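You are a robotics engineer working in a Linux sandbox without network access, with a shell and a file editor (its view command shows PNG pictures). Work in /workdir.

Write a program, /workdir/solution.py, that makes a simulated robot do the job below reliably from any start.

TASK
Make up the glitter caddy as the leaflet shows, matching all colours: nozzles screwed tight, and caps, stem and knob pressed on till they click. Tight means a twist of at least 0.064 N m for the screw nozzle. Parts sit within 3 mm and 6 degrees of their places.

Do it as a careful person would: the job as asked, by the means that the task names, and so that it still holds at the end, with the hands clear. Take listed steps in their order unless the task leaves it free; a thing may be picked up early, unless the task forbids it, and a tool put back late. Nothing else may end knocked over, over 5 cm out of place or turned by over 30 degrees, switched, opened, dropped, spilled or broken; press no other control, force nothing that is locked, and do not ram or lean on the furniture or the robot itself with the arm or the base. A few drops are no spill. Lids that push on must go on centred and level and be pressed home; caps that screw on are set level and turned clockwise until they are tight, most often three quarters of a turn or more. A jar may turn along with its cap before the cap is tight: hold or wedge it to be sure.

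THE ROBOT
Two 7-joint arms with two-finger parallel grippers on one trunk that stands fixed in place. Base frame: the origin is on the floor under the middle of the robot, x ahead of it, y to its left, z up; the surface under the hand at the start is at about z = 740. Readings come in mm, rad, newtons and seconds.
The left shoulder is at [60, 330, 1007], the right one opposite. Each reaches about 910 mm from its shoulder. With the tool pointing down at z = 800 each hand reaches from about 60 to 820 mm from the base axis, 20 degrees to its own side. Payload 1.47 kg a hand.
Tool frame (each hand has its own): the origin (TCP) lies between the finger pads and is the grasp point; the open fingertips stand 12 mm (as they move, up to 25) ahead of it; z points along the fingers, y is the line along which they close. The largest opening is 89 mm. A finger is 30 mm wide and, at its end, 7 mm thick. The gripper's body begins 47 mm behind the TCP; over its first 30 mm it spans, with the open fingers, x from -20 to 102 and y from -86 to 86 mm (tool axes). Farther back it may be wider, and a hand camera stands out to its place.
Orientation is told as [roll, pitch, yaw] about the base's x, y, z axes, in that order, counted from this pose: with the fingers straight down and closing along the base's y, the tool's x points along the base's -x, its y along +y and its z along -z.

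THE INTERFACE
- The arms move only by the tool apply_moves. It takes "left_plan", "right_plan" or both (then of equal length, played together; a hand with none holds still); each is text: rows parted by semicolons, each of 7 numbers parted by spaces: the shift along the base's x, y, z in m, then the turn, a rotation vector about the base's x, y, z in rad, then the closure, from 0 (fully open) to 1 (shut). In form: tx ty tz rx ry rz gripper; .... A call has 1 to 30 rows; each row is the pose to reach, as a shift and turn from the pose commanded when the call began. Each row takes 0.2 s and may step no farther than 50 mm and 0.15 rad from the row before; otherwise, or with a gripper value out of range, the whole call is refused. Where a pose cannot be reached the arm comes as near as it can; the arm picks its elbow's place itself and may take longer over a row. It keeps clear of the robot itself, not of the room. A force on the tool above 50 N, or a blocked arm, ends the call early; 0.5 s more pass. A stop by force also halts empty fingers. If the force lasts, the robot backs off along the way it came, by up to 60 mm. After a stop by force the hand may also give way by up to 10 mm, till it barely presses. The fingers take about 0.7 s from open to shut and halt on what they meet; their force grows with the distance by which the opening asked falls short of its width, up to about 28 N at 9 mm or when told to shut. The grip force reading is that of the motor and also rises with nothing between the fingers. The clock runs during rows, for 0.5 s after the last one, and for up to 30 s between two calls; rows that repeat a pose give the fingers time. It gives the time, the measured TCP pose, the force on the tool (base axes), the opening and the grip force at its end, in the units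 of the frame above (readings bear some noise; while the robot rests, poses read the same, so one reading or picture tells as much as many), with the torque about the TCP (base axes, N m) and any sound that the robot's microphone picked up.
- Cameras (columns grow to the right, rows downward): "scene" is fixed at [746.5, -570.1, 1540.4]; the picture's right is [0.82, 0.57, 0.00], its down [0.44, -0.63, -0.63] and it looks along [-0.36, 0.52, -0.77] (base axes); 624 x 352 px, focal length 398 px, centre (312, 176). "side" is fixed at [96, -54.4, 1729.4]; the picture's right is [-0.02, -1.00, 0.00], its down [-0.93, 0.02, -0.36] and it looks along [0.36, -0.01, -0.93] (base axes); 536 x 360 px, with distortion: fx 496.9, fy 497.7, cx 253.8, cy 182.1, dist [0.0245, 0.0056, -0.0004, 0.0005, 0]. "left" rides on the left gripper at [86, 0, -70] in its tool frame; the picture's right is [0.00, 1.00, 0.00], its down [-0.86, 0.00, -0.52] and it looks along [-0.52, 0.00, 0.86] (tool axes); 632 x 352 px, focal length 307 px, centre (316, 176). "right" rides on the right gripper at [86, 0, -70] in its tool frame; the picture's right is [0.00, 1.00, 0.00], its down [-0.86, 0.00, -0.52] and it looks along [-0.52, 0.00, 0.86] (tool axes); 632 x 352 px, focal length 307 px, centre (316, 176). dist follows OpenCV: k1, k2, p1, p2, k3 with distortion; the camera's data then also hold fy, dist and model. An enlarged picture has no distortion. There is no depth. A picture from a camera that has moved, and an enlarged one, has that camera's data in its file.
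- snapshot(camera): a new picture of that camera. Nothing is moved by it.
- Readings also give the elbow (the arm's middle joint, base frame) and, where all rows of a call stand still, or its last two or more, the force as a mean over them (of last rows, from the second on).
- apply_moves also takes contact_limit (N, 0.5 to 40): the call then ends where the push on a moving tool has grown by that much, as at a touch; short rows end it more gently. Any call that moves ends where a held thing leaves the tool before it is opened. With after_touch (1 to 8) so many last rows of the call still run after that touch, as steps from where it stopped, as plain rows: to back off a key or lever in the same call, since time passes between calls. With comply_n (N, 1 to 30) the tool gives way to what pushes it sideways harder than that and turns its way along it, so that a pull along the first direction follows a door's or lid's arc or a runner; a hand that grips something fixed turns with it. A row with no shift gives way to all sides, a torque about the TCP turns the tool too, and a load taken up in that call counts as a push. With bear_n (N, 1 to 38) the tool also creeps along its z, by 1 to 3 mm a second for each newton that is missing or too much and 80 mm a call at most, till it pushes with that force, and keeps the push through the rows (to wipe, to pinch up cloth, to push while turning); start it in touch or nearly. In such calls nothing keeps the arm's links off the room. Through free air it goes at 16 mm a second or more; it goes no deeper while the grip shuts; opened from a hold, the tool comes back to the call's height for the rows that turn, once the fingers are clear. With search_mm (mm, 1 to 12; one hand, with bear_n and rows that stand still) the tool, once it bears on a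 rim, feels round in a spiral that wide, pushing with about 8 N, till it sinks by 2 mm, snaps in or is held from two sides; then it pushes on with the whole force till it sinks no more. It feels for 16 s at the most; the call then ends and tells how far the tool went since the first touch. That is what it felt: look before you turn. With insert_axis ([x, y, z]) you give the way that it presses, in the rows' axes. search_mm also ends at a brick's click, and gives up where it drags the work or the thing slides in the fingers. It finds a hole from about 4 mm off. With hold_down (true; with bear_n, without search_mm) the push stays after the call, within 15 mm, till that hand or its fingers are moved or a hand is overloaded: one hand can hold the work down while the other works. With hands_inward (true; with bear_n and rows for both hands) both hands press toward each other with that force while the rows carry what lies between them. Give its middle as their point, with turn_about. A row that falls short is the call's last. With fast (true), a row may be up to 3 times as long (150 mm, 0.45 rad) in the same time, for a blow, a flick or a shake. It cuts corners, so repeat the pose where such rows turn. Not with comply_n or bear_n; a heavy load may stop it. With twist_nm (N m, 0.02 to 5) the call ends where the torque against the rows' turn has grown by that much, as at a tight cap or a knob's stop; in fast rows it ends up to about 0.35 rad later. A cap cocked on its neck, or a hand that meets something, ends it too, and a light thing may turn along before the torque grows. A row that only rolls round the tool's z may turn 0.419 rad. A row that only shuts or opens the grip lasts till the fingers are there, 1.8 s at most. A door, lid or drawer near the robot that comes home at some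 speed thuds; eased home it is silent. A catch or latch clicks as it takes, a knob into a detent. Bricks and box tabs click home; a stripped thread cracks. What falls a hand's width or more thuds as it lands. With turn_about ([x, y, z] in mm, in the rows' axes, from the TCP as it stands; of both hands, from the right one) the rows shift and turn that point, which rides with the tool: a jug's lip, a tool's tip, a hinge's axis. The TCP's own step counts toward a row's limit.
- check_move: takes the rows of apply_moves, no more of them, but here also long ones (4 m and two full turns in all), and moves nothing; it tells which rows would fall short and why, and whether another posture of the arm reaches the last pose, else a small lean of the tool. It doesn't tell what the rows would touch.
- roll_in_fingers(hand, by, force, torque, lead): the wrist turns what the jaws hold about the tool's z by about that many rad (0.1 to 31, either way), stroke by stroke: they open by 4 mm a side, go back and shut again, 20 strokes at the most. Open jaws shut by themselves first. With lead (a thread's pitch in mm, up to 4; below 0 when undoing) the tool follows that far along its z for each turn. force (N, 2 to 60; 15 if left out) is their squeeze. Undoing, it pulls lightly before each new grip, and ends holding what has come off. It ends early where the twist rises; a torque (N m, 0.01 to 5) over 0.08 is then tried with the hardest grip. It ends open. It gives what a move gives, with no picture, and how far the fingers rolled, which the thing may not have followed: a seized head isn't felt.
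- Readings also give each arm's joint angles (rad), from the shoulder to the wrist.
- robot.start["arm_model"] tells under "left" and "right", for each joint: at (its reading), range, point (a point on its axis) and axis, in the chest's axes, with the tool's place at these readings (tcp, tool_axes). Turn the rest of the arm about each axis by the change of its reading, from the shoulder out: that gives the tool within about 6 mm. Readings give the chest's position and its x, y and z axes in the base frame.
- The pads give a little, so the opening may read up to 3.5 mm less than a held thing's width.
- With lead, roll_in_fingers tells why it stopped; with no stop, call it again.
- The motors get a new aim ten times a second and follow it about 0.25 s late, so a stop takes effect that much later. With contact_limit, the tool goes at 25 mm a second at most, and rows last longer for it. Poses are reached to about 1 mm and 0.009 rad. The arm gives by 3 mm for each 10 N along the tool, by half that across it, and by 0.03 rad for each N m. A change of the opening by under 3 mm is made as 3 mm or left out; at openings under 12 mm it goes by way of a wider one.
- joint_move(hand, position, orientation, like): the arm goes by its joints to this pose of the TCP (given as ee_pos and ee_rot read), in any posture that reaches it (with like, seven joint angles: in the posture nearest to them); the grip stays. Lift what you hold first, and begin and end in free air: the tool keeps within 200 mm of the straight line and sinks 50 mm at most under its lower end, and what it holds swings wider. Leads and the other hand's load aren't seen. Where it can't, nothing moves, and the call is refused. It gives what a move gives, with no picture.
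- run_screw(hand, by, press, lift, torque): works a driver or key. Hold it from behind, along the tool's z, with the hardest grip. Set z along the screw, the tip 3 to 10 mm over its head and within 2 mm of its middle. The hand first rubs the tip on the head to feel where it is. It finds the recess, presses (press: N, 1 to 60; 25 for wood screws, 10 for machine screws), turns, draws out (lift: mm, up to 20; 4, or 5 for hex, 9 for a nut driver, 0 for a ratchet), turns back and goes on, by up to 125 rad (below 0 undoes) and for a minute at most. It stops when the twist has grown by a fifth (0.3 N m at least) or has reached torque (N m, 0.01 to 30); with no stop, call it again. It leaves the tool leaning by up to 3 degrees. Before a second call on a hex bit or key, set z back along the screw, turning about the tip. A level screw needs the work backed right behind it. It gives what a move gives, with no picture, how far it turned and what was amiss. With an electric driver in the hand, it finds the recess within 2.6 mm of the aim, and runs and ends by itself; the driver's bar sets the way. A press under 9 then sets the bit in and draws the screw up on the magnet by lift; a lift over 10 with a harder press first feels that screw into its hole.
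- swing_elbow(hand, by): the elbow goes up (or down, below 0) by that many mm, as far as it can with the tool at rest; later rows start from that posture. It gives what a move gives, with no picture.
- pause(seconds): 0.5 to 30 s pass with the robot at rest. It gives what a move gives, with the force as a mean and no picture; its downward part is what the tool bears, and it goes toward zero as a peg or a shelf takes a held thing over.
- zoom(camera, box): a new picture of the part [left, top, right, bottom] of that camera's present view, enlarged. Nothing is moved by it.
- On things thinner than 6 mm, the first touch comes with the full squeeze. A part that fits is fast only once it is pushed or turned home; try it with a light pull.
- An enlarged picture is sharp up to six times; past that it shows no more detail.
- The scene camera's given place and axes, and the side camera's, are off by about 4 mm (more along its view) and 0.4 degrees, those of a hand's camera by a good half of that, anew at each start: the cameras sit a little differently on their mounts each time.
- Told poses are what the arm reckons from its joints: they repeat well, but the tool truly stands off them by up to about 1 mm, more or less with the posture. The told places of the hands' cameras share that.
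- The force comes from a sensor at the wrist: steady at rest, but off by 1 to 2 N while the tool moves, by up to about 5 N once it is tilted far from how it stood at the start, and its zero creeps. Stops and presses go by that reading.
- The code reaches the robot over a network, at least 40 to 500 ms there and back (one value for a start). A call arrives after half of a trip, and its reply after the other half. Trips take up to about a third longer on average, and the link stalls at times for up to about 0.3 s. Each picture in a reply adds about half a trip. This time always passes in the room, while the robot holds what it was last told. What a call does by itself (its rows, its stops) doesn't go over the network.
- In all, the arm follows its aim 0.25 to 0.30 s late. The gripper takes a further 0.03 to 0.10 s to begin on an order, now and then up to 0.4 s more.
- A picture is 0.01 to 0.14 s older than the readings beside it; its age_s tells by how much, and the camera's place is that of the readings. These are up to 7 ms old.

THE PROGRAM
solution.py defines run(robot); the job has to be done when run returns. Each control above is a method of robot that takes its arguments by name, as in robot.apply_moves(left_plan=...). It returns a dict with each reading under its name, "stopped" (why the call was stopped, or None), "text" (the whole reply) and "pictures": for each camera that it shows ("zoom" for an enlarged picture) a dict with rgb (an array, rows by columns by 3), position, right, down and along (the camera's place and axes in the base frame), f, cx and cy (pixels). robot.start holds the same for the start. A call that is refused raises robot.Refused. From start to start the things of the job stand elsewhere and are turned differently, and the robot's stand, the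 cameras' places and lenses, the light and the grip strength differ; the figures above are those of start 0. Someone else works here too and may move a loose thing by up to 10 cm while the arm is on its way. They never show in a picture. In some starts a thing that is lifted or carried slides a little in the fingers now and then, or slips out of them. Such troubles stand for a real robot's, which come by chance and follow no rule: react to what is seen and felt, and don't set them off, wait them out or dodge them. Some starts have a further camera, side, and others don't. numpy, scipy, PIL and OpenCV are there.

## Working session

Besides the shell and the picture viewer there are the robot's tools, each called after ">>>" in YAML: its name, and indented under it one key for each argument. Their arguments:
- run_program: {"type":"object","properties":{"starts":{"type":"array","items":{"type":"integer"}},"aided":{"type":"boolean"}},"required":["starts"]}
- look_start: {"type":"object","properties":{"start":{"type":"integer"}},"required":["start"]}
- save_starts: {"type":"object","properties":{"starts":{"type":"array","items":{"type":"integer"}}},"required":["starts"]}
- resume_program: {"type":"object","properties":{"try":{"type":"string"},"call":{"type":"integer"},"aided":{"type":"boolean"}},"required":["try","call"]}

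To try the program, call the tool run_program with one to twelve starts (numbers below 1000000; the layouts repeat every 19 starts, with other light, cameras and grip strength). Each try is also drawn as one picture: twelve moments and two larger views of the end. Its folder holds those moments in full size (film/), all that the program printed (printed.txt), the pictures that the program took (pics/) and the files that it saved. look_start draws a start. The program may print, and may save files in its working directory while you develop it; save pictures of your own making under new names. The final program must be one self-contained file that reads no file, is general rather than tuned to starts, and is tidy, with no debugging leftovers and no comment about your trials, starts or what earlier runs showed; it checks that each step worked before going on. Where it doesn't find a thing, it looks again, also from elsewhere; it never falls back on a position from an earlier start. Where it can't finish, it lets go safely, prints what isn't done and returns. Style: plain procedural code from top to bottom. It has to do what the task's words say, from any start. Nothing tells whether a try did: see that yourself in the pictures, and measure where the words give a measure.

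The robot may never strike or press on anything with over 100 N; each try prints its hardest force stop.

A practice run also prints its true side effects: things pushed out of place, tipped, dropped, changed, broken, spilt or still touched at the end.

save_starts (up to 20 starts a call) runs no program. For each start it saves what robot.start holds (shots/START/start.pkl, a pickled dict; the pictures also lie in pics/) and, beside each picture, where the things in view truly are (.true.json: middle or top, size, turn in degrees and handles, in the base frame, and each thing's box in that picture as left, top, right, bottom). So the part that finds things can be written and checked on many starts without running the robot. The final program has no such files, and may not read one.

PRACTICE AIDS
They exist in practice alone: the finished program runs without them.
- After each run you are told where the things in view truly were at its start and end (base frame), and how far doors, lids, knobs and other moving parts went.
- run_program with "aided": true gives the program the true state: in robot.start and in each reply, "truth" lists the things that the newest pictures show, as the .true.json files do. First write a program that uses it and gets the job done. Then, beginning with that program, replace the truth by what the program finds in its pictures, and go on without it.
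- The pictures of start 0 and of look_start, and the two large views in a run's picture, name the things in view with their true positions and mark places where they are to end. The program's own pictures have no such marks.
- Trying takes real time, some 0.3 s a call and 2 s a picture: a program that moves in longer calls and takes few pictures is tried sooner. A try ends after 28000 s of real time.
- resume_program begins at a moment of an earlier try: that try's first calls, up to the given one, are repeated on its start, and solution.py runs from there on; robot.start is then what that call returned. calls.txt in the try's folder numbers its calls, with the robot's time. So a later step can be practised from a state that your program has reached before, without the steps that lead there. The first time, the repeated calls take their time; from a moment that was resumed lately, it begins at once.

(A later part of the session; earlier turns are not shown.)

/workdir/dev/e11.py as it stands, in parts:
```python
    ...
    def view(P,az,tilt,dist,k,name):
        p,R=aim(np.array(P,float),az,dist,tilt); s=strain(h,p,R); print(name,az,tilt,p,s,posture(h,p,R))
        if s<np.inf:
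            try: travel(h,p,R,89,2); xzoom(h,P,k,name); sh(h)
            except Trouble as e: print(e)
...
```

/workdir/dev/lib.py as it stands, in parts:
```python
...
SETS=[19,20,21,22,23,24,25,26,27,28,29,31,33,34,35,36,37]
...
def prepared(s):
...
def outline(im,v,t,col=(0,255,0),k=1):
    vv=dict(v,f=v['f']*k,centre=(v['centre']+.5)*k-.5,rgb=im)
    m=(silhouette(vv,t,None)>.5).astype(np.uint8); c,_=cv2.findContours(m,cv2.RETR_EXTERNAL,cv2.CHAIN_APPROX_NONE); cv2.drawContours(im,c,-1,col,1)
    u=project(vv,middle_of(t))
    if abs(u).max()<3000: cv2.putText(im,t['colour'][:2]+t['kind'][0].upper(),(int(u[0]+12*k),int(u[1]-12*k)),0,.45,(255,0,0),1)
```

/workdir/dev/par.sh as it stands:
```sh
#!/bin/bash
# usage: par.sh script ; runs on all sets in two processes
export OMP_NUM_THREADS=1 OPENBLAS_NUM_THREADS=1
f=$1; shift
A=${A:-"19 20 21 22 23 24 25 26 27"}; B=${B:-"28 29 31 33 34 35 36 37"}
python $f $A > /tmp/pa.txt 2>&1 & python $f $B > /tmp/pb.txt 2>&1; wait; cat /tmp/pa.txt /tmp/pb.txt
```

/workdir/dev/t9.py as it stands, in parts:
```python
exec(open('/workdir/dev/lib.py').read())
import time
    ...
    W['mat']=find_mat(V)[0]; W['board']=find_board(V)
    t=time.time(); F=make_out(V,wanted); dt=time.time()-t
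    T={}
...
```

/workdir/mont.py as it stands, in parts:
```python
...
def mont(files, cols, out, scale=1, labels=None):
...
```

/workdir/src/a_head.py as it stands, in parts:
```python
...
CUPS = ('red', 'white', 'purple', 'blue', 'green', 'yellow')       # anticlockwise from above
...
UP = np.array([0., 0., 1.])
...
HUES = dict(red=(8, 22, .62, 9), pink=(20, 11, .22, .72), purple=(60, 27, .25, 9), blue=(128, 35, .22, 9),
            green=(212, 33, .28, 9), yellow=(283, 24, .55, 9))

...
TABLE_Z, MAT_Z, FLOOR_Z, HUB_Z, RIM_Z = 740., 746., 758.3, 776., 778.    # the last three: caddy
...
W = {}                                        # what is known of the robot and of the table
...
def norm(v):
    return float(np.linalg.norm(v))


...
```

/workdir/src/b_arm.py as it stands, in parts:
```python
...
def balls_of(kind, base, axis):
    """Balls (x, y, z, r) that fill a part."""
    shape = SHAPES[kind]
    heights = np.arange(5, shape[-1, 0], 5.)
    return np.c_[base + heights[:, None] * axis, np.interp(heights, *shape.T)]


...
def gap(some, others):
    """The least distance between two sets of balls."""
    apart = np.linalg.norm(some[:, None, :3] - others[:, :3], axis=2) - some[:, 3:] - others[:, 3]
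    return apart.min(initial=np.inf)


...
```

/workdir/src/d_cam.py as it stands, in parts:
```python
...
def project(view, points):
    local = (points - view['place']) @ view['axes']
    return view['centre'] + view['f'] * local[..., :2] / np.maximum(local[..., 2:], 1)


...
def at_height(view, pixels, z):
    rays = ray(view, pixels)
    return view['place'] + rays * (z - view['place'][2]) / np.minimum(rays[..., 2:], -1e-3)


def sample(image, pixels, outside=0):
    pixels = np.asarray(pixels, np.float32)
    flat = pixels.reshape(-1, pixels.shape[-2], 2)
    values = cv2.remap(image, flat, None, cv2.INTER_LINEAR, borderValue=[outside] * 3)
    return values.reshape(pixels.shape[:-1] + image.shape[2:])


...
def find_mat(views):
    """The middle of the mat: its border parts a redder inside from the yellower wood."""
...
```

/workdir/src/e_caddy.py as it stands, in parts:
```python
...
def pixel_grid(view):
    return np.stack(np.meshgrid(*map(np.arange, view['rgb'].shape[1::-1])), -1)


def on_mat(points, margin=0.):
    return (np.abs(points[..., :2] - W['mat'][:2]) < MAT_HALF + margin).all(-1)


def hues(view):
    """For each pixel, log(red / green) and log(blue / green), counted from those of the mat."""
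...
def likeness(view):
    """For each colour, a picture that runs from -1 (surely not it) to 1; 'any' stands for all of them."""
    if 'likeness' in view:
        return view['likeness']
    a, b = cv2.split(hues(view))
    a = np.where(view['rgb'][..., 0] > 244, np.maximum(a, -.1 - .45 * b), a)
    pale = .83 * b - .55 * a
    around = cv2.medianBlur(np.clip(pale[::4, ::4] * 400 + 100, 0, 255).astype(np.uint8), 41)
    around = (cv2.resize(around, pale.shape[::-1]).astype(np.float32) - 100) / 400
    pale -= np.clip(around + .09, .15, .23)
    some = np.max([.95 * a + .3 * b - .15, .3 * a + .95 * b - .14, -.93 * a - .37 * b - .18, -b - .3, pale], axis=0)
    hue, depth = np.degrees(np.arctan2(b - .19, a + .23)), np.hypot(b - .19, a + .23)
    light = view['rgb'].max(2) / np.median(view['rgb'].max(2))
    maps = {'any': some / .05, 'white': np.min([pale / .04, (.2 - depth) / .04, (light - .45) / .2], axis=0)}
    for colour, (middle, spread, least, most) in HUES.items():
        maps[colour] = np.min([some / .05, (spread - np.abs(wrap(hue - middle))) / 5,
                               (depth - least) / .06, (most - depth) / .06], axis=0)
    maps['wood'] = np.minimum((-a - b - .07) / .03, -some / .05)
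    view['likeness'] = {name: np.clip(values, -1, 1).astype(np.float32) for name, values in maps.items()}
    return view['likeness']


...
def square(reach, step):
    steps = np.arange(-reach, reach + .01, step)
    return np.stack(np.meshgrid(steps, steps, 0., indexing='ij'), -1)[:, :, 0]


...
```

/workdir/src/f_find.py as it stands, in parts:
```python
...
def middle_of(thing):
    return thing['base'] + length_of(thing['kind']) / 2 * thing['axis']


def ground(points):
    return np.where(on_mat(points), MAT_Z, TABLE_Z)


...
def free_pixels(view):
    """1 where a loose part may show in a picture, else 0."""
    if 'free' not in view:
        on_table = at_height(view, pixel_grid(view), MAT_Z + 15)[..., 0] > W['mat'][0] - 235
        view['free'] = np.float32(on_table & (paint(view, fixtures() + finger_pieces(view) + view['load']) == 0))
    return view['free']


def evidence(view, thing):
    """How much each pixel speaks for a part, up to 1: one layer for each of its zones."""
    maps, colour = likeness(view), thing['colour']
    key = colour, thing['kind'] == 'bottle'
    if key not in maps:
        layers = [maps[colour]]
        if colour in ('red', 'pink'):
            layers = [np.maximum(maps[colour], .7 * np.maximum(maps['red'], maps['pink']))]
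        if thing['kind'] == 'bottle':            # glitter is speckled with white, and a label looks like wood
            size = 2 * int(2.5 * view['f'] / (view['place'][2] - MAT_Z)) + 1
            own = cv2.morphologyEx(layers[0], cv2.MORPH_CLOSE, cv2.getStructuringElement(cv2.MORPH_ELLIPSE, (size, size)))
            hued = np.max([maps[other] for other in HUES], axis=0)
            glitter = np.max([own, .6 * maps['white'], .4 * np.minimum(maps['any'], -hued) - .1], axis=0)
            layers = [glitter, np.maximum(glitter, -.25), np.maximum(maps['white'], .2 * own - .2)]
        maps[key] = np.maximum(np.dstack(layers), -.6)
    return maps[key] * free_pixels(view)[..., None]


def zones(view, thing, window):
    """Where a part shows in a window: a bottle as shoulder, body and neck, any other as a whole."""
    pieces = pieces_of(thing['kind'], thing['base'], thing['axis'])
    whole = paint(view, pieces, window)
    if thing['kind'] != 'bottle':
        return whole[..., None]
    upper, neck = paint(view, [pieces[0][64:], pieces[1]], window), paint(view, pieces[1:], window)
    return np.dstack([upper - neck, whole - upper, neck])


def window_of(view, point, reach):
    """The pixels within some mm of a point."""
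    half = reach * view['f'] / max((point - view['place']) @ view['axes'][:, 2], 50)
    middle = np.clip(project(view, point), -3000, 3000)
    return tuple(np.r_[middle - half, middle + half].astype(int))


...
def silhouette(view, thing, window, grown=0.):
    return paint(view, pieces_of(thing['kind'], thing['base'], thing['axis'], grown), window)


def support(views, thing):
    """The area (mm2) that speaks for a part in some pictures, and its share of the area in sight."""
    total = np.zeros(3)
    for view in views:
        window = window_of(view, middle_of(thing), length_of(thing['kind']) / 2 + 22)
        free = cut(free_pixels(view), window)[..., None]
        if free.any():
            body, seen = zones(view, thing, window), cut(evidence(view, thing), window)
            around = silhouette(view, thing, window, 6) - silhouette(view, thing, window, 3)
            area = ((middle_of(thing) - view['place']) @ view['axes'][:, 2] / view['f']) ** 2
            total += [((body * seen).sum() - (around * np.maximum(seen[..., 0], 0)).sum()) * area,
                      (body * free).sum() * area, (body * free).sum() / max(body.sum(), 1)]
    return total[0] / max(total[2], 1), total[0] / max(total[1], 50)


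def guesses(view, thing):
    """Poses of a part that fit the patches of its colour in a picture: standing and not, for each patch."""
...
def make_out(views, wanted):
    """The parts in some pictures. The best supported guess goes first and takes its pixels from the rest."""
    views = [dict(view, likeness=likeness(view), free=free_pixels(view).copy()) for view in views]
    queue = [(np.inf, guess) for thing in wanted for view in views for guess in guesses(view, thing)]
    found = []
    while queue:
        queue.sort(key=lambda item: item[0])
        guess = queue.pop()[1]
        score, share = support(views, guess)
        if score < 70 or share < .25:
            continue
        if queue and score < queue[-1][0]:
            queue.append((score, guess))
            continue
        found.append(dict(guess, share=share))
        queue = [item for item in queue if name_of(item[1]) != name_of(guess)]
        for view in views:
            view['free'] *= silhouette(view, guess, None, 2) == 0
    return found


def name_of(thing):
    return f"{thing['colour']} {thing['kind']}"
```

```bash
cd /workdir && cat > dev/t10.py <<'E'
exec(open('/workdir/dev/lib.py').read())
COL=dict(red=(0,0,255),pink=(200,150,255),purple=(255,0,160),blue=(255,90,0),green=(0,200,0),yellow=(0,230,255),white=(255,255,255))
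def classes(v):
    m=likeness(v); im=np.zeros_like(v['rgb']); im[m['any']>0]=(110,110,110)
    for k,c in COL.items(): im[m[k]>0]=c
    return im
ims=[];lab=[]
for s,P in ((19,[267,-128,755]),(20,[449,424,777]),(20,[436,-62,777]),(22,[499,249,777]),(25,[638,201,777]),(28,[606,244,752]),(29,[591,224,777]),(33,[371,-289,777]),(34,[592,291,777]),(36,[597,212,777]),(28,None)):
  D=prepared(s); V=[v for v in D['log'] if v['name']=='tile']; n=0
  if P is None: P=[x['centre'] for v in D['log'] for x in v['truth']+D['start']['truth'] if 'knob' in x['name']]; print(P); P=P[0] if P else [0,0,0]
  P=np.array(P,float)
  for v in V:
        u=project(v,P)
        if 0<u[0]<630 and 0<u[1]<350 and n<4:
          w=window_of(v,P,42); n+=1
          ims.append(np.vstack([cv2.resize(cut(a,w),(160,160),interpolation=cv2.INTER_CUBIC) for a in (v['rgb'][...,::-1].copy(),classes(v))])); lab.append(str(s)+v['hand'][0])
mont(ims,12,'v/a.png',1,lab)
E
python dev/t10.py
```

```text
[]
```

View /workdir/v/a.png

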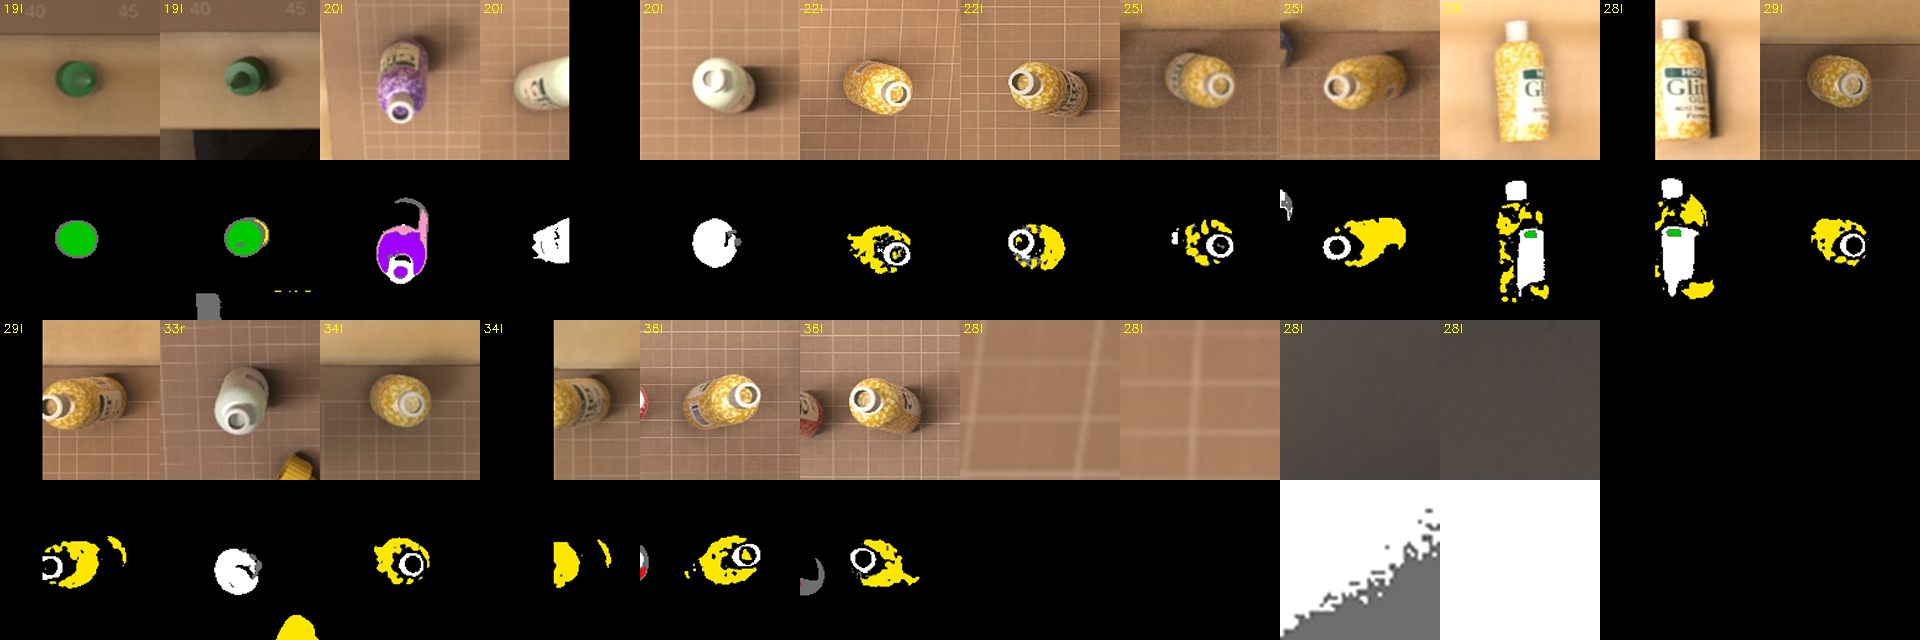

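```bash
cd /workdir && cat > dev/t10.py <<'E'
exec(open('/workdir/dev/lib.py').read())
H=np.zeros((500,500,3),np.float32)
def add(v,m,ch):
    h=cv2.GaussianBlur(hues(v),(0,0),1.)[m]; x=np.clip(((h[:,0]+.6)*450).astype(int),0,499); y=np.clip(((.3-h[:,1])*380).astype(int),0,499); np.add.at(H[...,ch],(y,x),1)
for s,P in ((22,[499,249,777]),(25,[638,201,777]),(29,[591,224,777]),(34,[592,291,777]),(36,[597,212,777]),(27,[573,220,777]),(23,[549,91,777]),(26,[552,240,777])):
  D=prepared(s); V=[v for v in D['log'] if v['name']=='tile']
  t=dict(kind='bottle',colour='yellow',base=np.array(P)-31.5*UP,axis=UP)
  for v in V:
    z=zones(v,t,None); m=cv2.erode(z[...,0],np.ones((5,5)))>.9; add(v,m,2)
    g=at_height(v,pixel_grid(v),743); bg=cv2.erode(np.uint8((likeness(v)['any']<0)|(likeness(v)['yellow']>0))*(free_pixels(v)>0),np.ones((15,15)))>0
    for x in v['truth']: bg&=np.linalg.norm(g[...,:2]-x['centre'][:2],axis=2)>50
    add(v,bg&~on_mat(g,5)&(g[...,0]>W['mat'][0]-180),0); add(v,bg&on_mat(g,-5),1)
H=cv2.GaussianBlur(H,(0,0),1.5); H=np.log1p(H/H.max((0,1))*[3000,3000,30]); H=np.uint8(H/H.max((0,1))*255)
for a in np.arange(-.6,.5,.1): cv2.line(H,(int((a+.6)*450),0),(int((a+.6)*450),499),(70,70,70)); cv2.putText(H,'%.1f'%a,(int((a+.6)*450),10),0,.3,(255,255,255))
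for b in np.arange(-1,.3,.1): cv2.line(H,(0,int((.3-b)*380)),(499,int((.3-b)*380)),(70,70,70)); cv2.putText(H,'%.1f'%b,(0,int((.3-b)*380)),0,.3,(255,255,255))
a=cv2.imread('v/det20.png'); b=cv2.imread('v/det33.png')
mont([cv2.resize(H,(700,700)),cv2.resize(a,(1260,700),interpolation=cv2.INTER_AREA)],2,'v/a.png'); im=cv2.imread('v/a.png'); cv2.imwrite('v/a.png',np.hstack([im[:,:700],im[:,1260:]]))
E
python dev/t10.py
```

```text
(no output)
```

View /workdir/v/a.png

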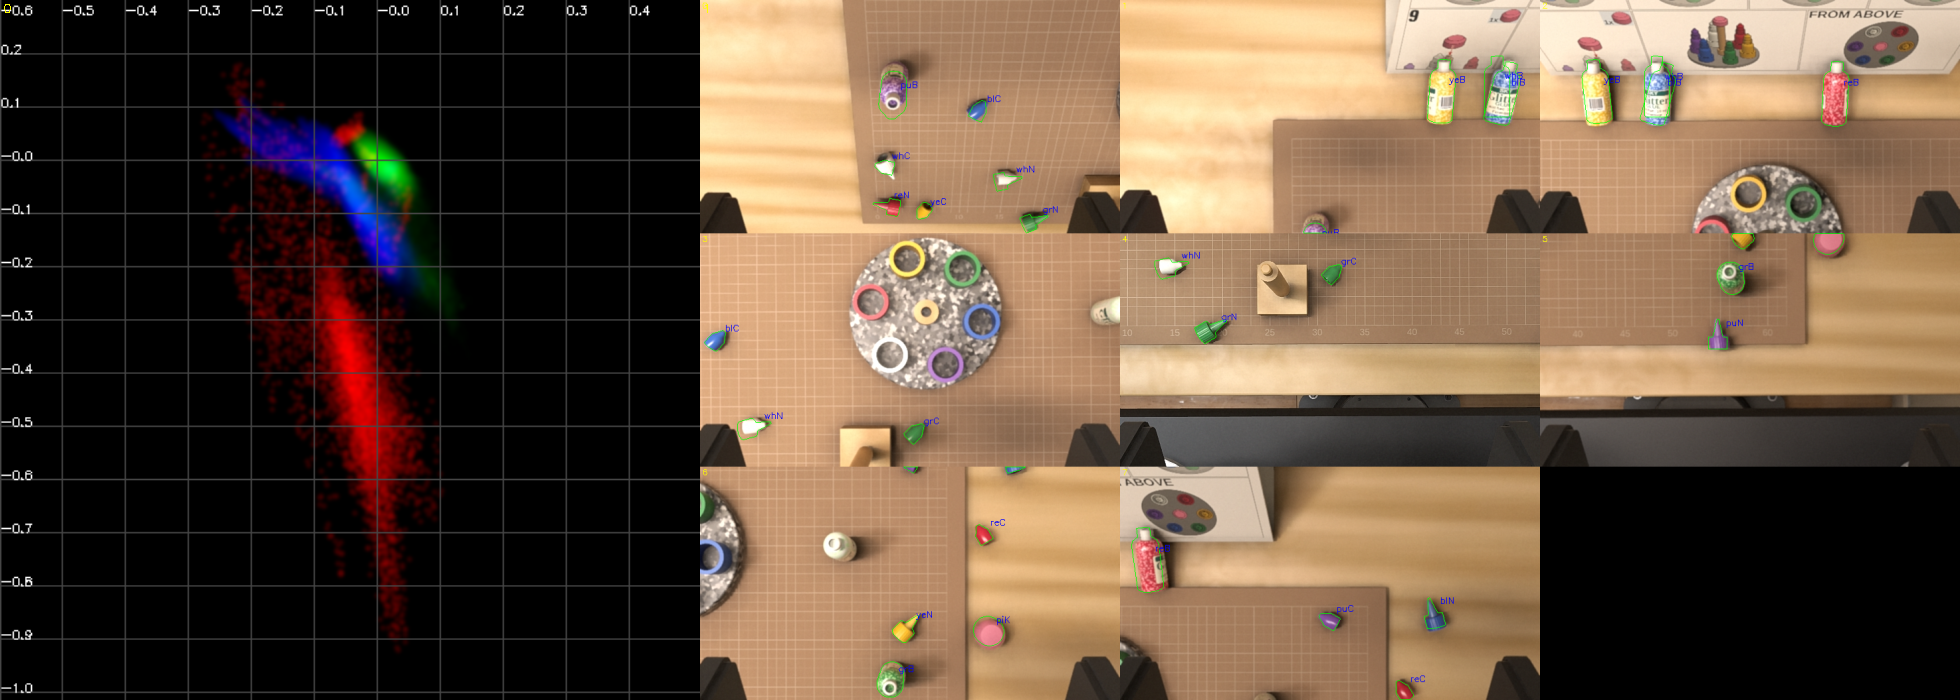

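```bash
cd /workdir && python - <<'E'
s=open('src/e_caddy.py').read()
s=s.replace("""    some = np.max([.95 * a + .3 * b - .15, .3 * a + .95 * b - .14, -.93 * a - .37 * b - .18, -b - .3, pale], axis=0)
""","""    some = np.max([.95 * a + .3 * b - .15, .3 * a + .95 * b - .14, -.93 * a - .37 * b - .18,
                   np.minimum(-b - 1.3 * a - .26, -b - .14), -b - .5, pale], axis=0)
""")
s=s.replace("(light - .45) / .2","(light - .55) / .25")
open('src/e_caddy.py','w').write(s)
s=open('src/a_head.py').read()
s=s.replace("yellow=(283, 24, .55, 9)","yellow=(283, 24, .33, 9)")
open('src/a_head.py','w').write(s)
s=open('src/f_find.py').read()
old=s[s.index("        layers = [maps[colour]]"):s.index("    return maps[key] * free")]
new='''        kindred = [other for other in ('red', 'pink') if colour in ('red', 'pink')]
        own = np.max([maps[colour]] + [.7 * maps[other] for other in kindred], axis=0)
        alien = np.max([maps[other] for other in HUES if other not in [colour] + kindred], axis=0)
        layers = [np.maximum(own, .45 * np.minimum(maps['any'], -alien) - .15)]
        if thing['kind'] == 'bottle':            # glitter is speckled with white, and a label looks like wood
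            size = 2 * int(2.5 * view['f'] / (view['place'][2] - MAT_Z)) + 1
            own = cv2.morphologyEx(layers[0], cv2.MORPH_CLOSE, cv2.getStructuringElement(cv2.MORPH_ELLIPSE, (size, size)))
            layers = [np.maximum(own, .5 * maps['white']) - np.maximum(alien, 0),
                      np.maximum(np.maximum(own, .8 * maps['white']), -.25) - np.maximum(alien, 0),
                      np.maximum(maps['white'], .2 * own - .2)]
        maps[key] = np.dstack(layers)
'''
s=s.replace(old,new)
s=s.replace("""    views = [dict(view, likeness=likeness(view), free=free_pixels(view).copy()) for view in views]
""","")
s=s.replace("""            view['free'] *= silhouette(view, guess, None, 2) == 0""","""            view['free'] = free_pixels(view) * (silhouette(view, guess, None, 2) == 0)""")
open('src/f_find.py','w').write(s)
s=open('dev/t9.py').read()
s=s.replace("F=make_out(V,wanted)","F=sum((make_out(V,[w for w in wanted if w['kind'] in ks]) for ks in (('bottle','knob'),('nozzle',),('cap',))),[])")
open('dev/t9.py','w').write(s)
E
dev/par.sh dev/t9.py
```

```text
19 | 9 | 19 | 14s | minshare | ['0.46 red bottle', '0.47 white bottle'] | med 1.1 | []
20 | 8 | 19 | 15s | minshare | ['0.33 purple bottle', '0.37 white bottle'] | med 2.0 | [] | bottle [449.0, 424.0, 777.0] t0 -> purple d10.6 t0
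21 | 9 | 19 | 17s | minshare | ['0.27 purple bottle', '0.53 blue bottle'] | med 2.0 | []
22 | 9 | 19 | 18s | minshare | ['0.34 yellow bottle', '0.36 green bottle'] | med 4.0 | []
23 | 9 | 19 | 18s | minshare | ['0.29 green bottle', '0.47 yellow bottle'] | med 1.3 | [] | bottle [346.0, -380.0, 777.0] t0 -> green d10.4 t0
24 | 9 | 19 | 20s | minshare | ['0.28 green bottle', '0.38 white bottle'] | med 1.3 | [] | bottle [425.0, -375.0, 777.0] t0 -> green d10.1 t0
25 | 9 | 19 | 17s | minshare | ['0.25 yellow bottle', '0.26 white bottle'] | med 1.3 | [] | bottle [638.0, 201.0, 777.0] t0 -> blue d65.1 t0 | nozzle [608.0, -152.0, 756.0] t90 -> blue d203.6 t90 | cap [563.0, 365.0, 753.0] t90 -> blue d50.3 t118
26 | 8 | 19 | 16s | minshare | ['0.45 yellow bottle', '0.53 white bottle'] | med 1.1 | []
27 | 9 | 19 | 18s | minshare | ['0.34 yellow bottle', '0.43 white bottle'] | med 1.1 | []
28 | 9 | 19 | 20s | minshare | ['0.28 white bottle', '0.39 yellow bottle'] | med 1.0 | []
29 | 9 | 19 | 17s | minshare | ['0.40 green bottle', '0.40 white bottle'] | med 0.9 | []
31 | 9 | 19 | 17s | minshare | ['0.45 yellow bottle', '0.47 white bottle'] | med 0.8 | []
33 | 9 | 19 | 17s | minshare | ['0.39 white bottle', '0.49 blue bottle'] | med 1.5 | []
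34 | 9 | 19 | 15s | minshare | ['0.39 yellow bottle', '0.44 blue bottle'] | med 0.8 | []
35 | 9 | 19 | 15s | minshare | ['0.37 white bottle', '0.46 red bottle'] | med 1.0 | []
36 | 9 | 18 | 15s | minshare | ['0.38 red bottle', '0.39 blue bottle'] | med 2.0 | ['yellow bottle'] | bottle [597.0, 212.0, 777.0] t0 -> red d55.0 t0
37 | 9 | 19 | 17s | minshare | ['0.37 green bottle', '0.37 red bottle'] | med 1.2 | []
```

```bash
cd /workdir && cat > dev/t10.py <<'E'
exec(open('/workdir/dev/lib.py').read())
ims=[];lab=[]
for s,c,P in ((25,'yellow',[638,201,777]),(36,'yellow',[597,212,777]),(36,'red',[595,268,777]),(23,'green',[346,-380,777]),(20,'purple',[449,424,777]),(33,'white',[371,-289,777])):
  D=prepared(s); V=[v for v in D['log'] if v['name']=='tile']; W['mat']=find_mat(V)[0]
  t=dict(kind='bottle',colour=c,base=np.array(P)-31.5*UP,axis=UP); print(s,c,np.array(support(V,t)))
  for v in V:
    u=project(v,middle_of(t))
    if 0<u[0]<630 and 0<u[1]<350:
      w=window_of(v,middle_of(t),36); z=zones(v,t,w); e=cut(evidence(v,t),w); print('  ',z.sum((0,1))/2,(z*e).sum((0,1))/2,[(middle_of(g)-P,np.array(support(V,g))) for g in guesses(v,t) if g['axis'][2]>.9 and norm(middle_of(g)-P)<30])
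      im=v['rgb'][...,::-1].copy(); outline(im,v,dict(t,colour='  '))
      ims.append(np.vstack([cv2.resize(a,(160,160),interpolation=cv2.INTER_CUBIC) for a in (cut(im,w),np.uint8(z*255),cv2.cvtColor(np.uint8(np.clip(e[...,0]*127+127,0,255)),cv2.COLOR_GRAY2BGR))])); lab.append(str(s))
mont(ims,12,'v/a.png',1,lab)
E
python dev/t10.py
```

```text
25 yellow [384.31   0.44]
   [476.05 291.   216.45] [356.47 -42.06  56.12] [(array([-0.08, -2.32,  0.5 ]), array([382.06,   0.43]))]
   [481.   425.27 235.67] [316.72 208.07  63.52] [(array([-0.67, -0.86,  0.5 ]), array([380.01,   0.43]))]
36 yellow [178.82   0.2 ]
   [471.34 385.99 227.39] [385.87 -34.97  34.23] [(array([ 0.48, -3.28,  0.5 ]), array([145.7 ,   0.16]))]
   [465.62 325.05 216.95] [255.   -20.99  23.68] [(array([-2.25, -1.34,  0.5 ]), array([211.66,   0.24]))]
36 red [301.95   0.34]
   [472.39 227.9  204.67] [353.2   -7.21  77.47] [(array([-0.52, -1.22,  0.5 ]), array([326.87,   0.37]))]
   [481.12 479.94 238.77] [287.03  54.22  50.15] [(array([-2.43, -1.19,  0.5 ]), array([339.24,   0.38]))]
23 green [178.54   0.21]
   [590.33 473.66 279.01] [ 410.12 -210.22  114.86] [(array([-10.12,  -2.43,   0.5 ]), array([259.34,   0.29]))]
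   [411.   336.   195.72] [ 266.04 -176.27   79.1 ] [(array([-11.5 ,  -1.81,   0.5 ]), array([256.29,   0.29]))]
20 purple [217.27   0.24]
   [492.17 549.89 240.28] [ 374.63 -134.27   95.58] [(array([-1.28, -1.04,  0.5 ]), array([253.88,   0.28]))]
33 white [311.5    0.39]
   [434.11 273.05 195.94] [187.52 -68.26 154.71] [(array([-2.15,  1.11,  0.5 ]), array([288.68,   0.36]))]
```

View /workdir/v/a.png

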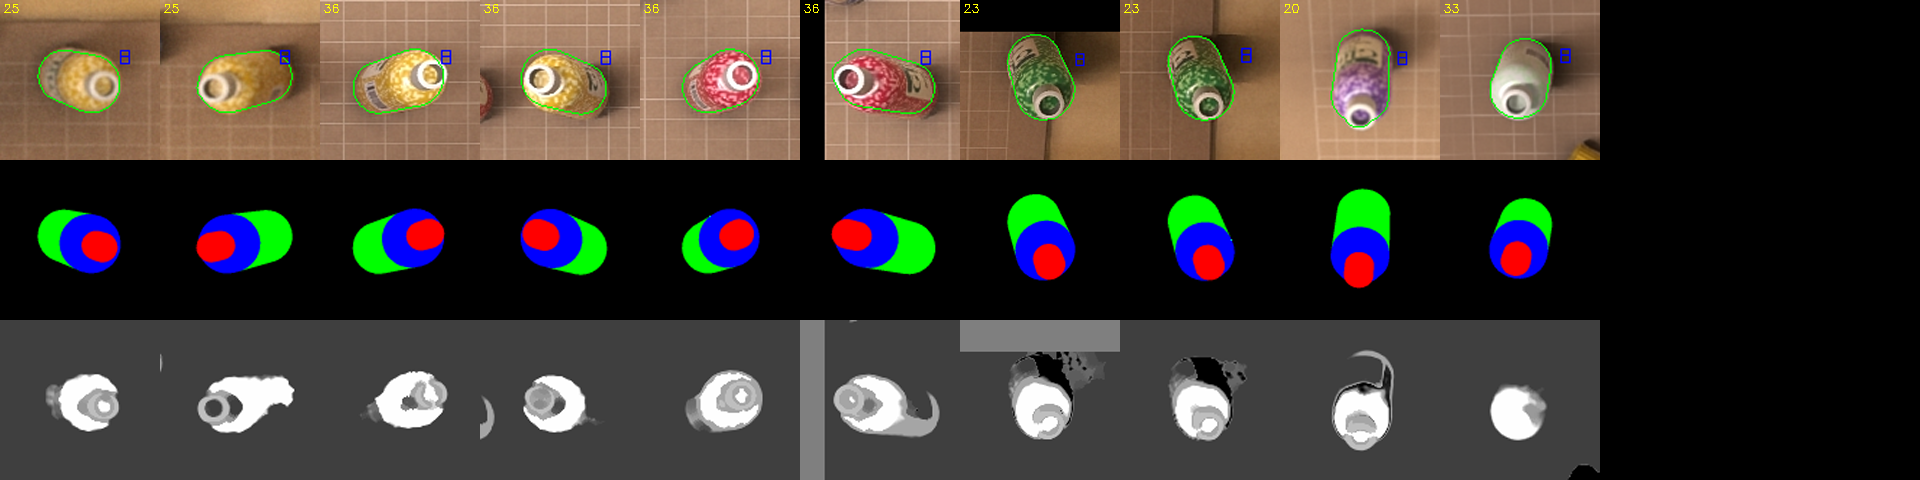

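```bash
cd /workdir && python - <<'E'
s=open('src/f_find.py').read()
old=s[s.index("            size = 2 * int(2.5"):s.index("        maps[key] = np.dstack")]
new='''            own = closed(view, layers[0], 5) - (colour == 'white') * np.maximum(alien, 0)
            white = np.maximum(.6 * maps['white'], -.15) if colour != 'white' else -.15 - np.maximum(alien, 0)
            layers = [np.maximum(own, white - .2), np.maximum(own, white), 1.3 * closed(view, maps['white'], 10)]
'''
s=s.replace(old,new)
s=s.replace("def evidence(view","""def closed(view, image, width):
    \"\"\"A map with its gaps of up to some mm filled in.\"\"\"
    size = 2 * int(width / 2 * view['f'] / (view['place'][2] - MAT_Z)) + 1
    return cv2.morphologyEx(image, cv2.MORPH_CLOSE, cv2.getStructuringElement(cv2.MORPH_ELLIPSE, (size, size)))


def evidence(view""")
open('src/f_find.py','w').write(s)
E
dev/par.sh dev/t9.py
```

```text
19 | 9 | 19 | 15s | minshare | ['0.55 red bottle', '0.58 white bottle'] | med 1.0 | []
20 | 8 | 19 | 16s | minshare | ['0.45 white bottle', '0.47 purple bottle'] | med 2.0 | []
21 | 9 | 19 | 18s | minshare | ['0.49 purple bottle', '0.57 green bottle'] | med 2.0 | []
22 | 9 | 19 | 18s | minshare | ['0.45 yellow bottle', '0.52 green bottle'] | med 4.0 | []
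23 | 9 | 19 | 18s | minshare | ['0.48 green bottle', '0.52 red bottle'] | med 1.3 | []
24 | 9 | 19 | 20s | minshare | ['0.42 yellow bottle', '0.47 white bottle'] | med 1.1 | []
25 | 9 | 19 | 17s | minshare | ['0.33 white bottle', '0.33 yellow bottle'] | med 1.3 | [] | bottle [638.0, 201.0, 777.0] t0 -> blue d65.7 t0 | nozzle [608.0, -152.0, 756.0] t90 -> blue d203.6 t90 | cap [563.0, 365.0, 753.0] t90 -> blue d50.3 t118
26 | 8 | 19 | 16s | minshare | ['0.53 yellow bottle', '0.64 green cap'] | med 1.1 | [] | bottle [323.0, -235.0, 752.0] t90 -> green d9.2 t73
27 | 9 | 19 | 18s | minshare | ['0.46 yellow bottle', '0.55 white bottle'] | med 1.2 | [] | bottle [424.0, -325.0, 752.0] t90 -> green d9.1 t73
28 | 9 | 19 | 21s | minshare | ['0.37 white bottle', '0.37 yellow bottle'] | med 1.0 | [] | bottle [463.0, -338.0, 753.0] t90 -> green d8.4 t73
29 | 9 | 19 | 17s | minshare | ['0.49 yellow bottle', '0.51 white bottle'] | med 0.9 | []
31 | 9 | 19 | 17s | minshare | ['0.55 yellow bottle', '0.60 green bottle'] | med 0.8 | []
33 | 9 | 19 | 18s | minshare | ['0.50 yellow bottle', '0.56 white bottle'] | med 1.5 | []
34 | 9 | 19 | 15s | minshare | ['0.48 yellow bottle', '0.56 blue bottle'] | med 1.0 | []
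35 | 9 | 19 | 15s | minshare | ['0.50 white bottle', '0.52 red bottle'] | med 1.3 | []
36 | 9 | 19 | 15s | minshare | ['0.31 yellow bottle', '0.49 red bottle'] | med 2.0 | []
37 | 9 | 19 | 17s | minshare | ['0.48 red bottle', '0.49 green bottle'] | med 1.2 | []
```

View /workdir/v/det25.png

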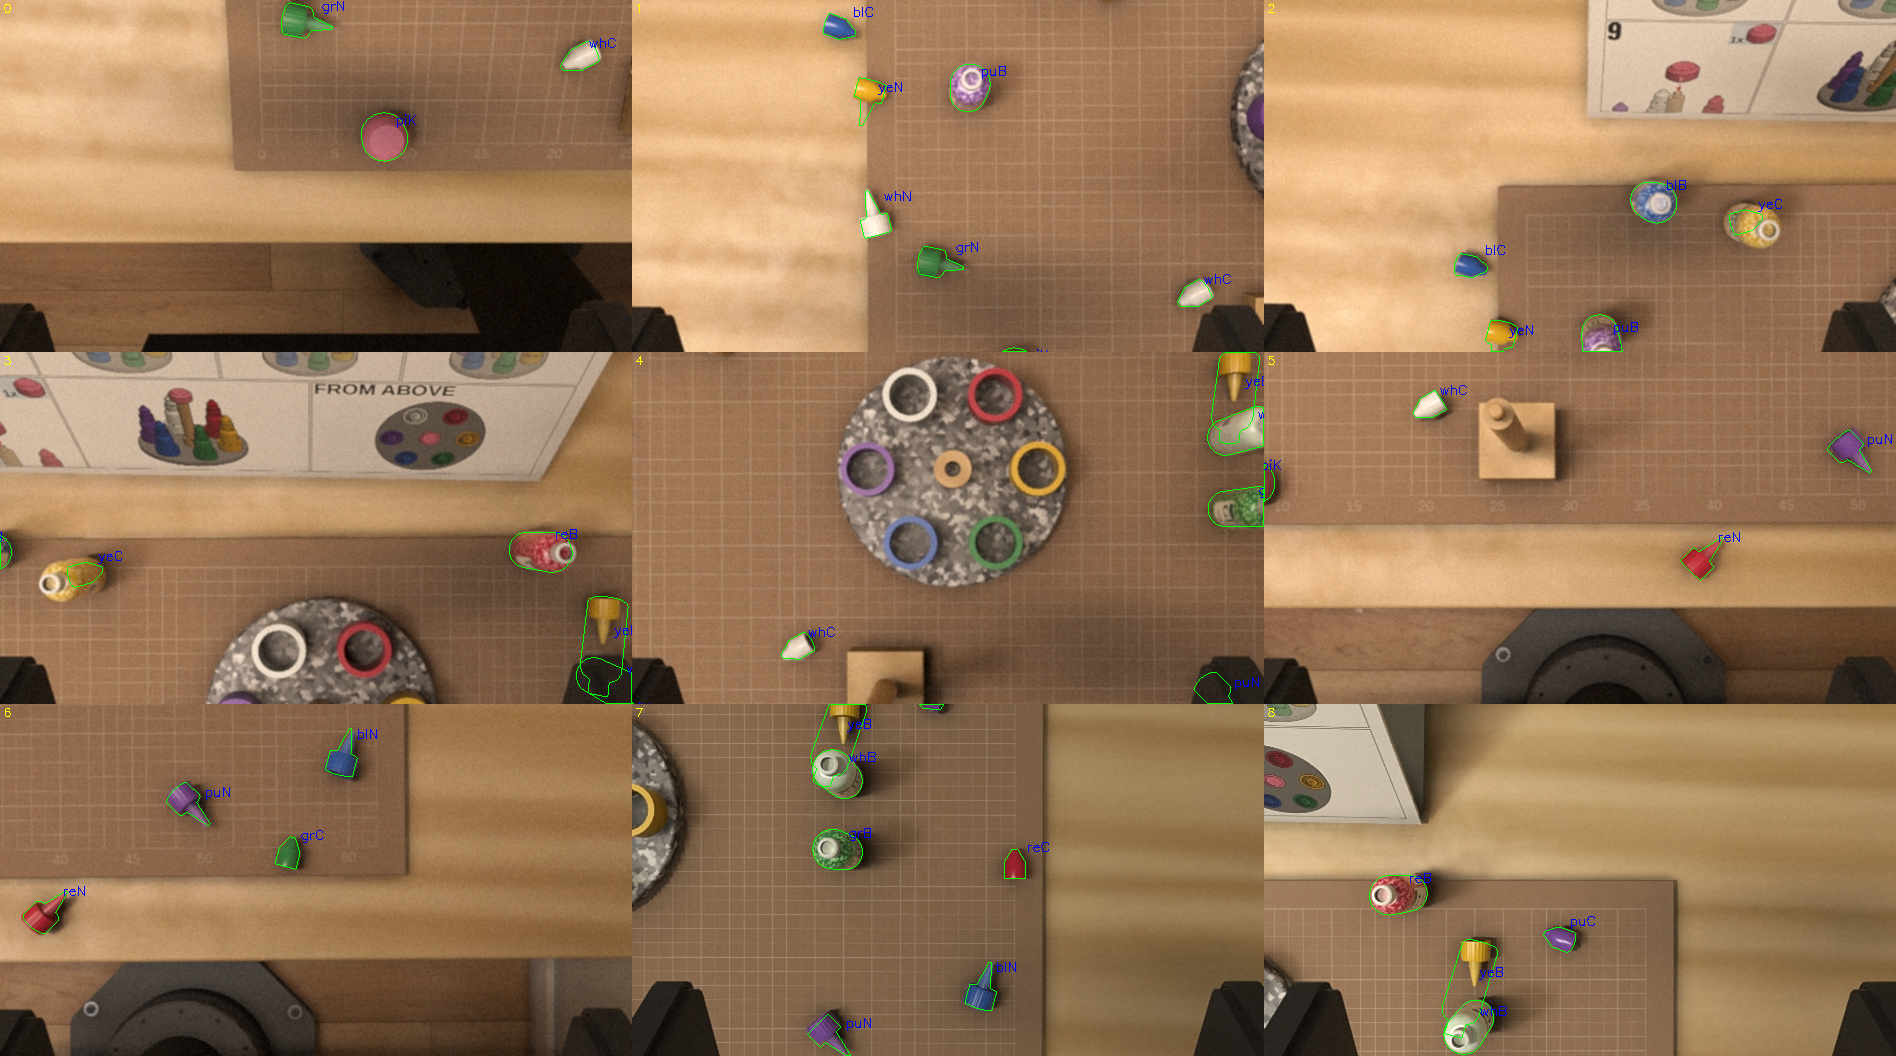

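```bash
cd /workdir && python - <<'E'
s=open('src/f_find.py').read()
s=s.replace("white = np.maximum(.6 * maps['white'], -.15) if colour != 'white' else -.15 - np.maximum(alien, 0)","white = .65 * maps['white'] + .15 if colour != 'white' else own")
s=s.replace("layers = [np.maximum(own, white - .2), np.maximum(own, white),","layers = [np.maximum(own, white - .3), np.maximum(own, white),")
s=s.replace("    return np.dstack([upper - neck, whole - upper, neck])","    return np.dstack([upper - neck, (whole - upper) * (.25 if standing(thing) else 1), neck])")
s=s.replace("def ground(points)","""def standing(thing):
    return thing['axis'][2] > .9


def ground(points)""")
old=s[s.index("        score, share = support(views, guess)"):s.index("        for view in views:\n            view['free']")]
new='''        area, share = support(views, guess)
        if area < 70 or share < .25:
            continue
        if queue and area * share < queue[-1][0]:
            queue.append((area * share, guess))
            continue
        found.append(dict(guess, share=share))
        queue = [item for item in queue if name_of(item[1]) != name_of(guess) and not clash(item[1], guess)]
'''
s=s.replace(old,new)
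s+='''

def clash(one, other):
    return gap(*(balls_of(t['kind'], t['base'], t['axis']) for t in (one, other))) < -7
'''
open('src/f_find.py','w').write(s)
E
dev/par.sh dev/t9.py
```

```text
19 | 9 | 19 | 14s | minshare | ['0.63 pink knob', '0.64 green nozzle'] | med 0.8 | []
20 | 8 | 19 | 14s | minshare | ['0.51 white nozzle', '0.56 yellow bottle'] | med 1.9 | []
21 | 9 | 19 | 16s | minshare | ['0.61 green bottle', '0.72 red bottle'] | med 2.0 | []
22 | 9 | 19 | 18s | minshare | ['0.51 yellow bottle', '0.67 green bottle'] | med 3.8 | []
23 | 9 | 19 | 18s | minshare | ['0.53 red bottle', '0.65 green bottle'] | med 1.3 | []
24 | 9 | 19 | 17s | minshare | ['0.54 yellow bottle', '0.55 white bottle'] | med 1.1 | []
25 | 9 | 19 | 15s | minshare | ['0.59 yellow bottle', '0.63 green bottle'] | med 1.0 | []
26 | 8 | 19 | 15s | minshare | ['0.64 green cap', '0.66 yellow bottle'] | med 1.1 | [] | bottle [323.0, -235.0, 752.0] t90 -> green d9.0 t73
27 | 9 | 19 | 18s | minshare | ['0.56 yellow bottle', '0.60 white nozzle'] | med 1.1 | [] | bottle [424.0, -325.0, 752.0] t90 -> green d9.1 t73
28 | 9 | 19 | 18s | minshare | ['0.36 yellow bottle', '0.56 white bottle'] | med 1.0 | [] | bottle [463.0, -338.0, 753.0] t90 -> green d8.3 t73
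29 | 9 | 19 | 15s | minshare | ['0.60 yellow bottle', '0.61 white bottle'] | med 1.0 | []
31 | 9 | 19 | 16s | minshare | ['0.61 yellow bottle', '0.70 red bottle'] | med 0.8 | []
33 | 9 | 19 | 16s | minshare | ['0.54 yellow bottle', '0.66 white bottle'] | med 1.3 | []
34 | 9 | 19 | 13s | minshare | ['0.64 yellow bottle', '0.68 red bottle'] | med 1.0 | []
35 | 9 | 19 | 13s | minshare | ['0.63 red bottle', '0.65 white bottle'] | med 1.3 | []
36 | 9 | 19 | 12s | minshare | ['0.44 yellow bottle', '0.64 red bottle'] | med 2.0 | []
37 | 9 | 19 | 16s | minshare | ['0.63 red bottle', '0.65 yellow bottle'] | med 1.2 | []
```

```bash
cd /workdir && cat > dev/t12.py <<'E'
exec(open('/workdir/dev/lib.py').read())
ims=[];lab=[]
def find_block(views):
    plane = np.r_[W['mat'][:2], 762] + square(330, 2)
    total, count = np.zeros((2, *plane.shape[:2]))
    for view in views:
        pixels = project(view, plane)
        total += sample(likeness(view)['wood'] * free_pixels(view), pixels)
        count += sample(free_pixels(view), pixels)
    wood = np.where(on_mat(plane, -8), total / np.maximum(count, 1), -.3)
    score = cv2.blur(wood, (25, 25))
    score = score - (cv2.blur(wood, (35, 35)) * 35 ** 2 - score * 25 ** 2) / (35 ** 2 - 25 ** 2)
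    best = np.unravel_index(score.argmax(), score.shape)
    return plane[best], score, wood
for s in SETS:
    D=prepared(s); V=[v for v in D['log'] if v['name']=='tile']; W['mat']=find_mat(V)[0]
    b,sc,wood=find_block(V); other=np.where(np.linalg.norm(np.r_[W['mat'][:2],762]+square(330,2)-b,axis=2)>50,sc,-1).max()
    T=[x for v in D['log']+[D['start']] for x in v['truth'] if 'stem' in x['name'] or 'block' in x['name']]
    print(s,b-W['mat'],'%.2f %.2f'%(sc.max(),other),'cup dist %.0f'%min(norm((cup(c)-b)[:2]) for c in CUPS),[(x['name'],np.array(x['centre'])-b,x['tilt']) for x in T[:1]])
    ims.append(cv2.cvtColor(np.uint8(wood[70:260]*127+127),cv2.COLOR_GRAY2BGR)); lab.append(str(s))
mont(ims,6,'v/a.png',1,lab)
E
python dev/t12.py
```

```text
19 [-104.   42.   16.] 1.65 0.32 cup dist 98 []
20 [-108.   46.   16.] 1.30 0.33 cup dist 104 []
21 [-106.   46.   16.] 1.50 0.32 cup dist 101 []
22 [-108.   44.   16.] 1.58 0.33 cup dist 104 []
23 [-106.   42.   16.] 1.57 0.36 cup dist 100 []
24 [-104.   46.   16.] 1.53 0.33 cup dist 100 []
25 [-104.   46.   16.] 1.54 0.32 cup dist 98 []
26 [-104.   46.   16.] 1.49 0.36 cup dist 97 []
27 [-106.   46.   16.] 1.55 0.33 cup dist 107 []
28 [-106.   46.   16.] 1.66 0.32 cup dist 100 []
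29 [-104.   46.   16.] 1.58 0.38 cup dist 107 []
31 [-104.   46.   16.] 1.60 0.35 cup dist 97 []
33 [-106.   44.   16.] 1.70 0.32 cup dist 99 []
34 [-106.   44.   16.] 1.62 0.33 cup dist 101 []
35 [-104.   46.   16.] 1.68 0.33 cup dist 100 []
36 [-106.   44.   16.] 1.53 0.34 cup dist 129 []
37 [-106.   44.   16.] 1.66 0.32 cup dist 91 []
```

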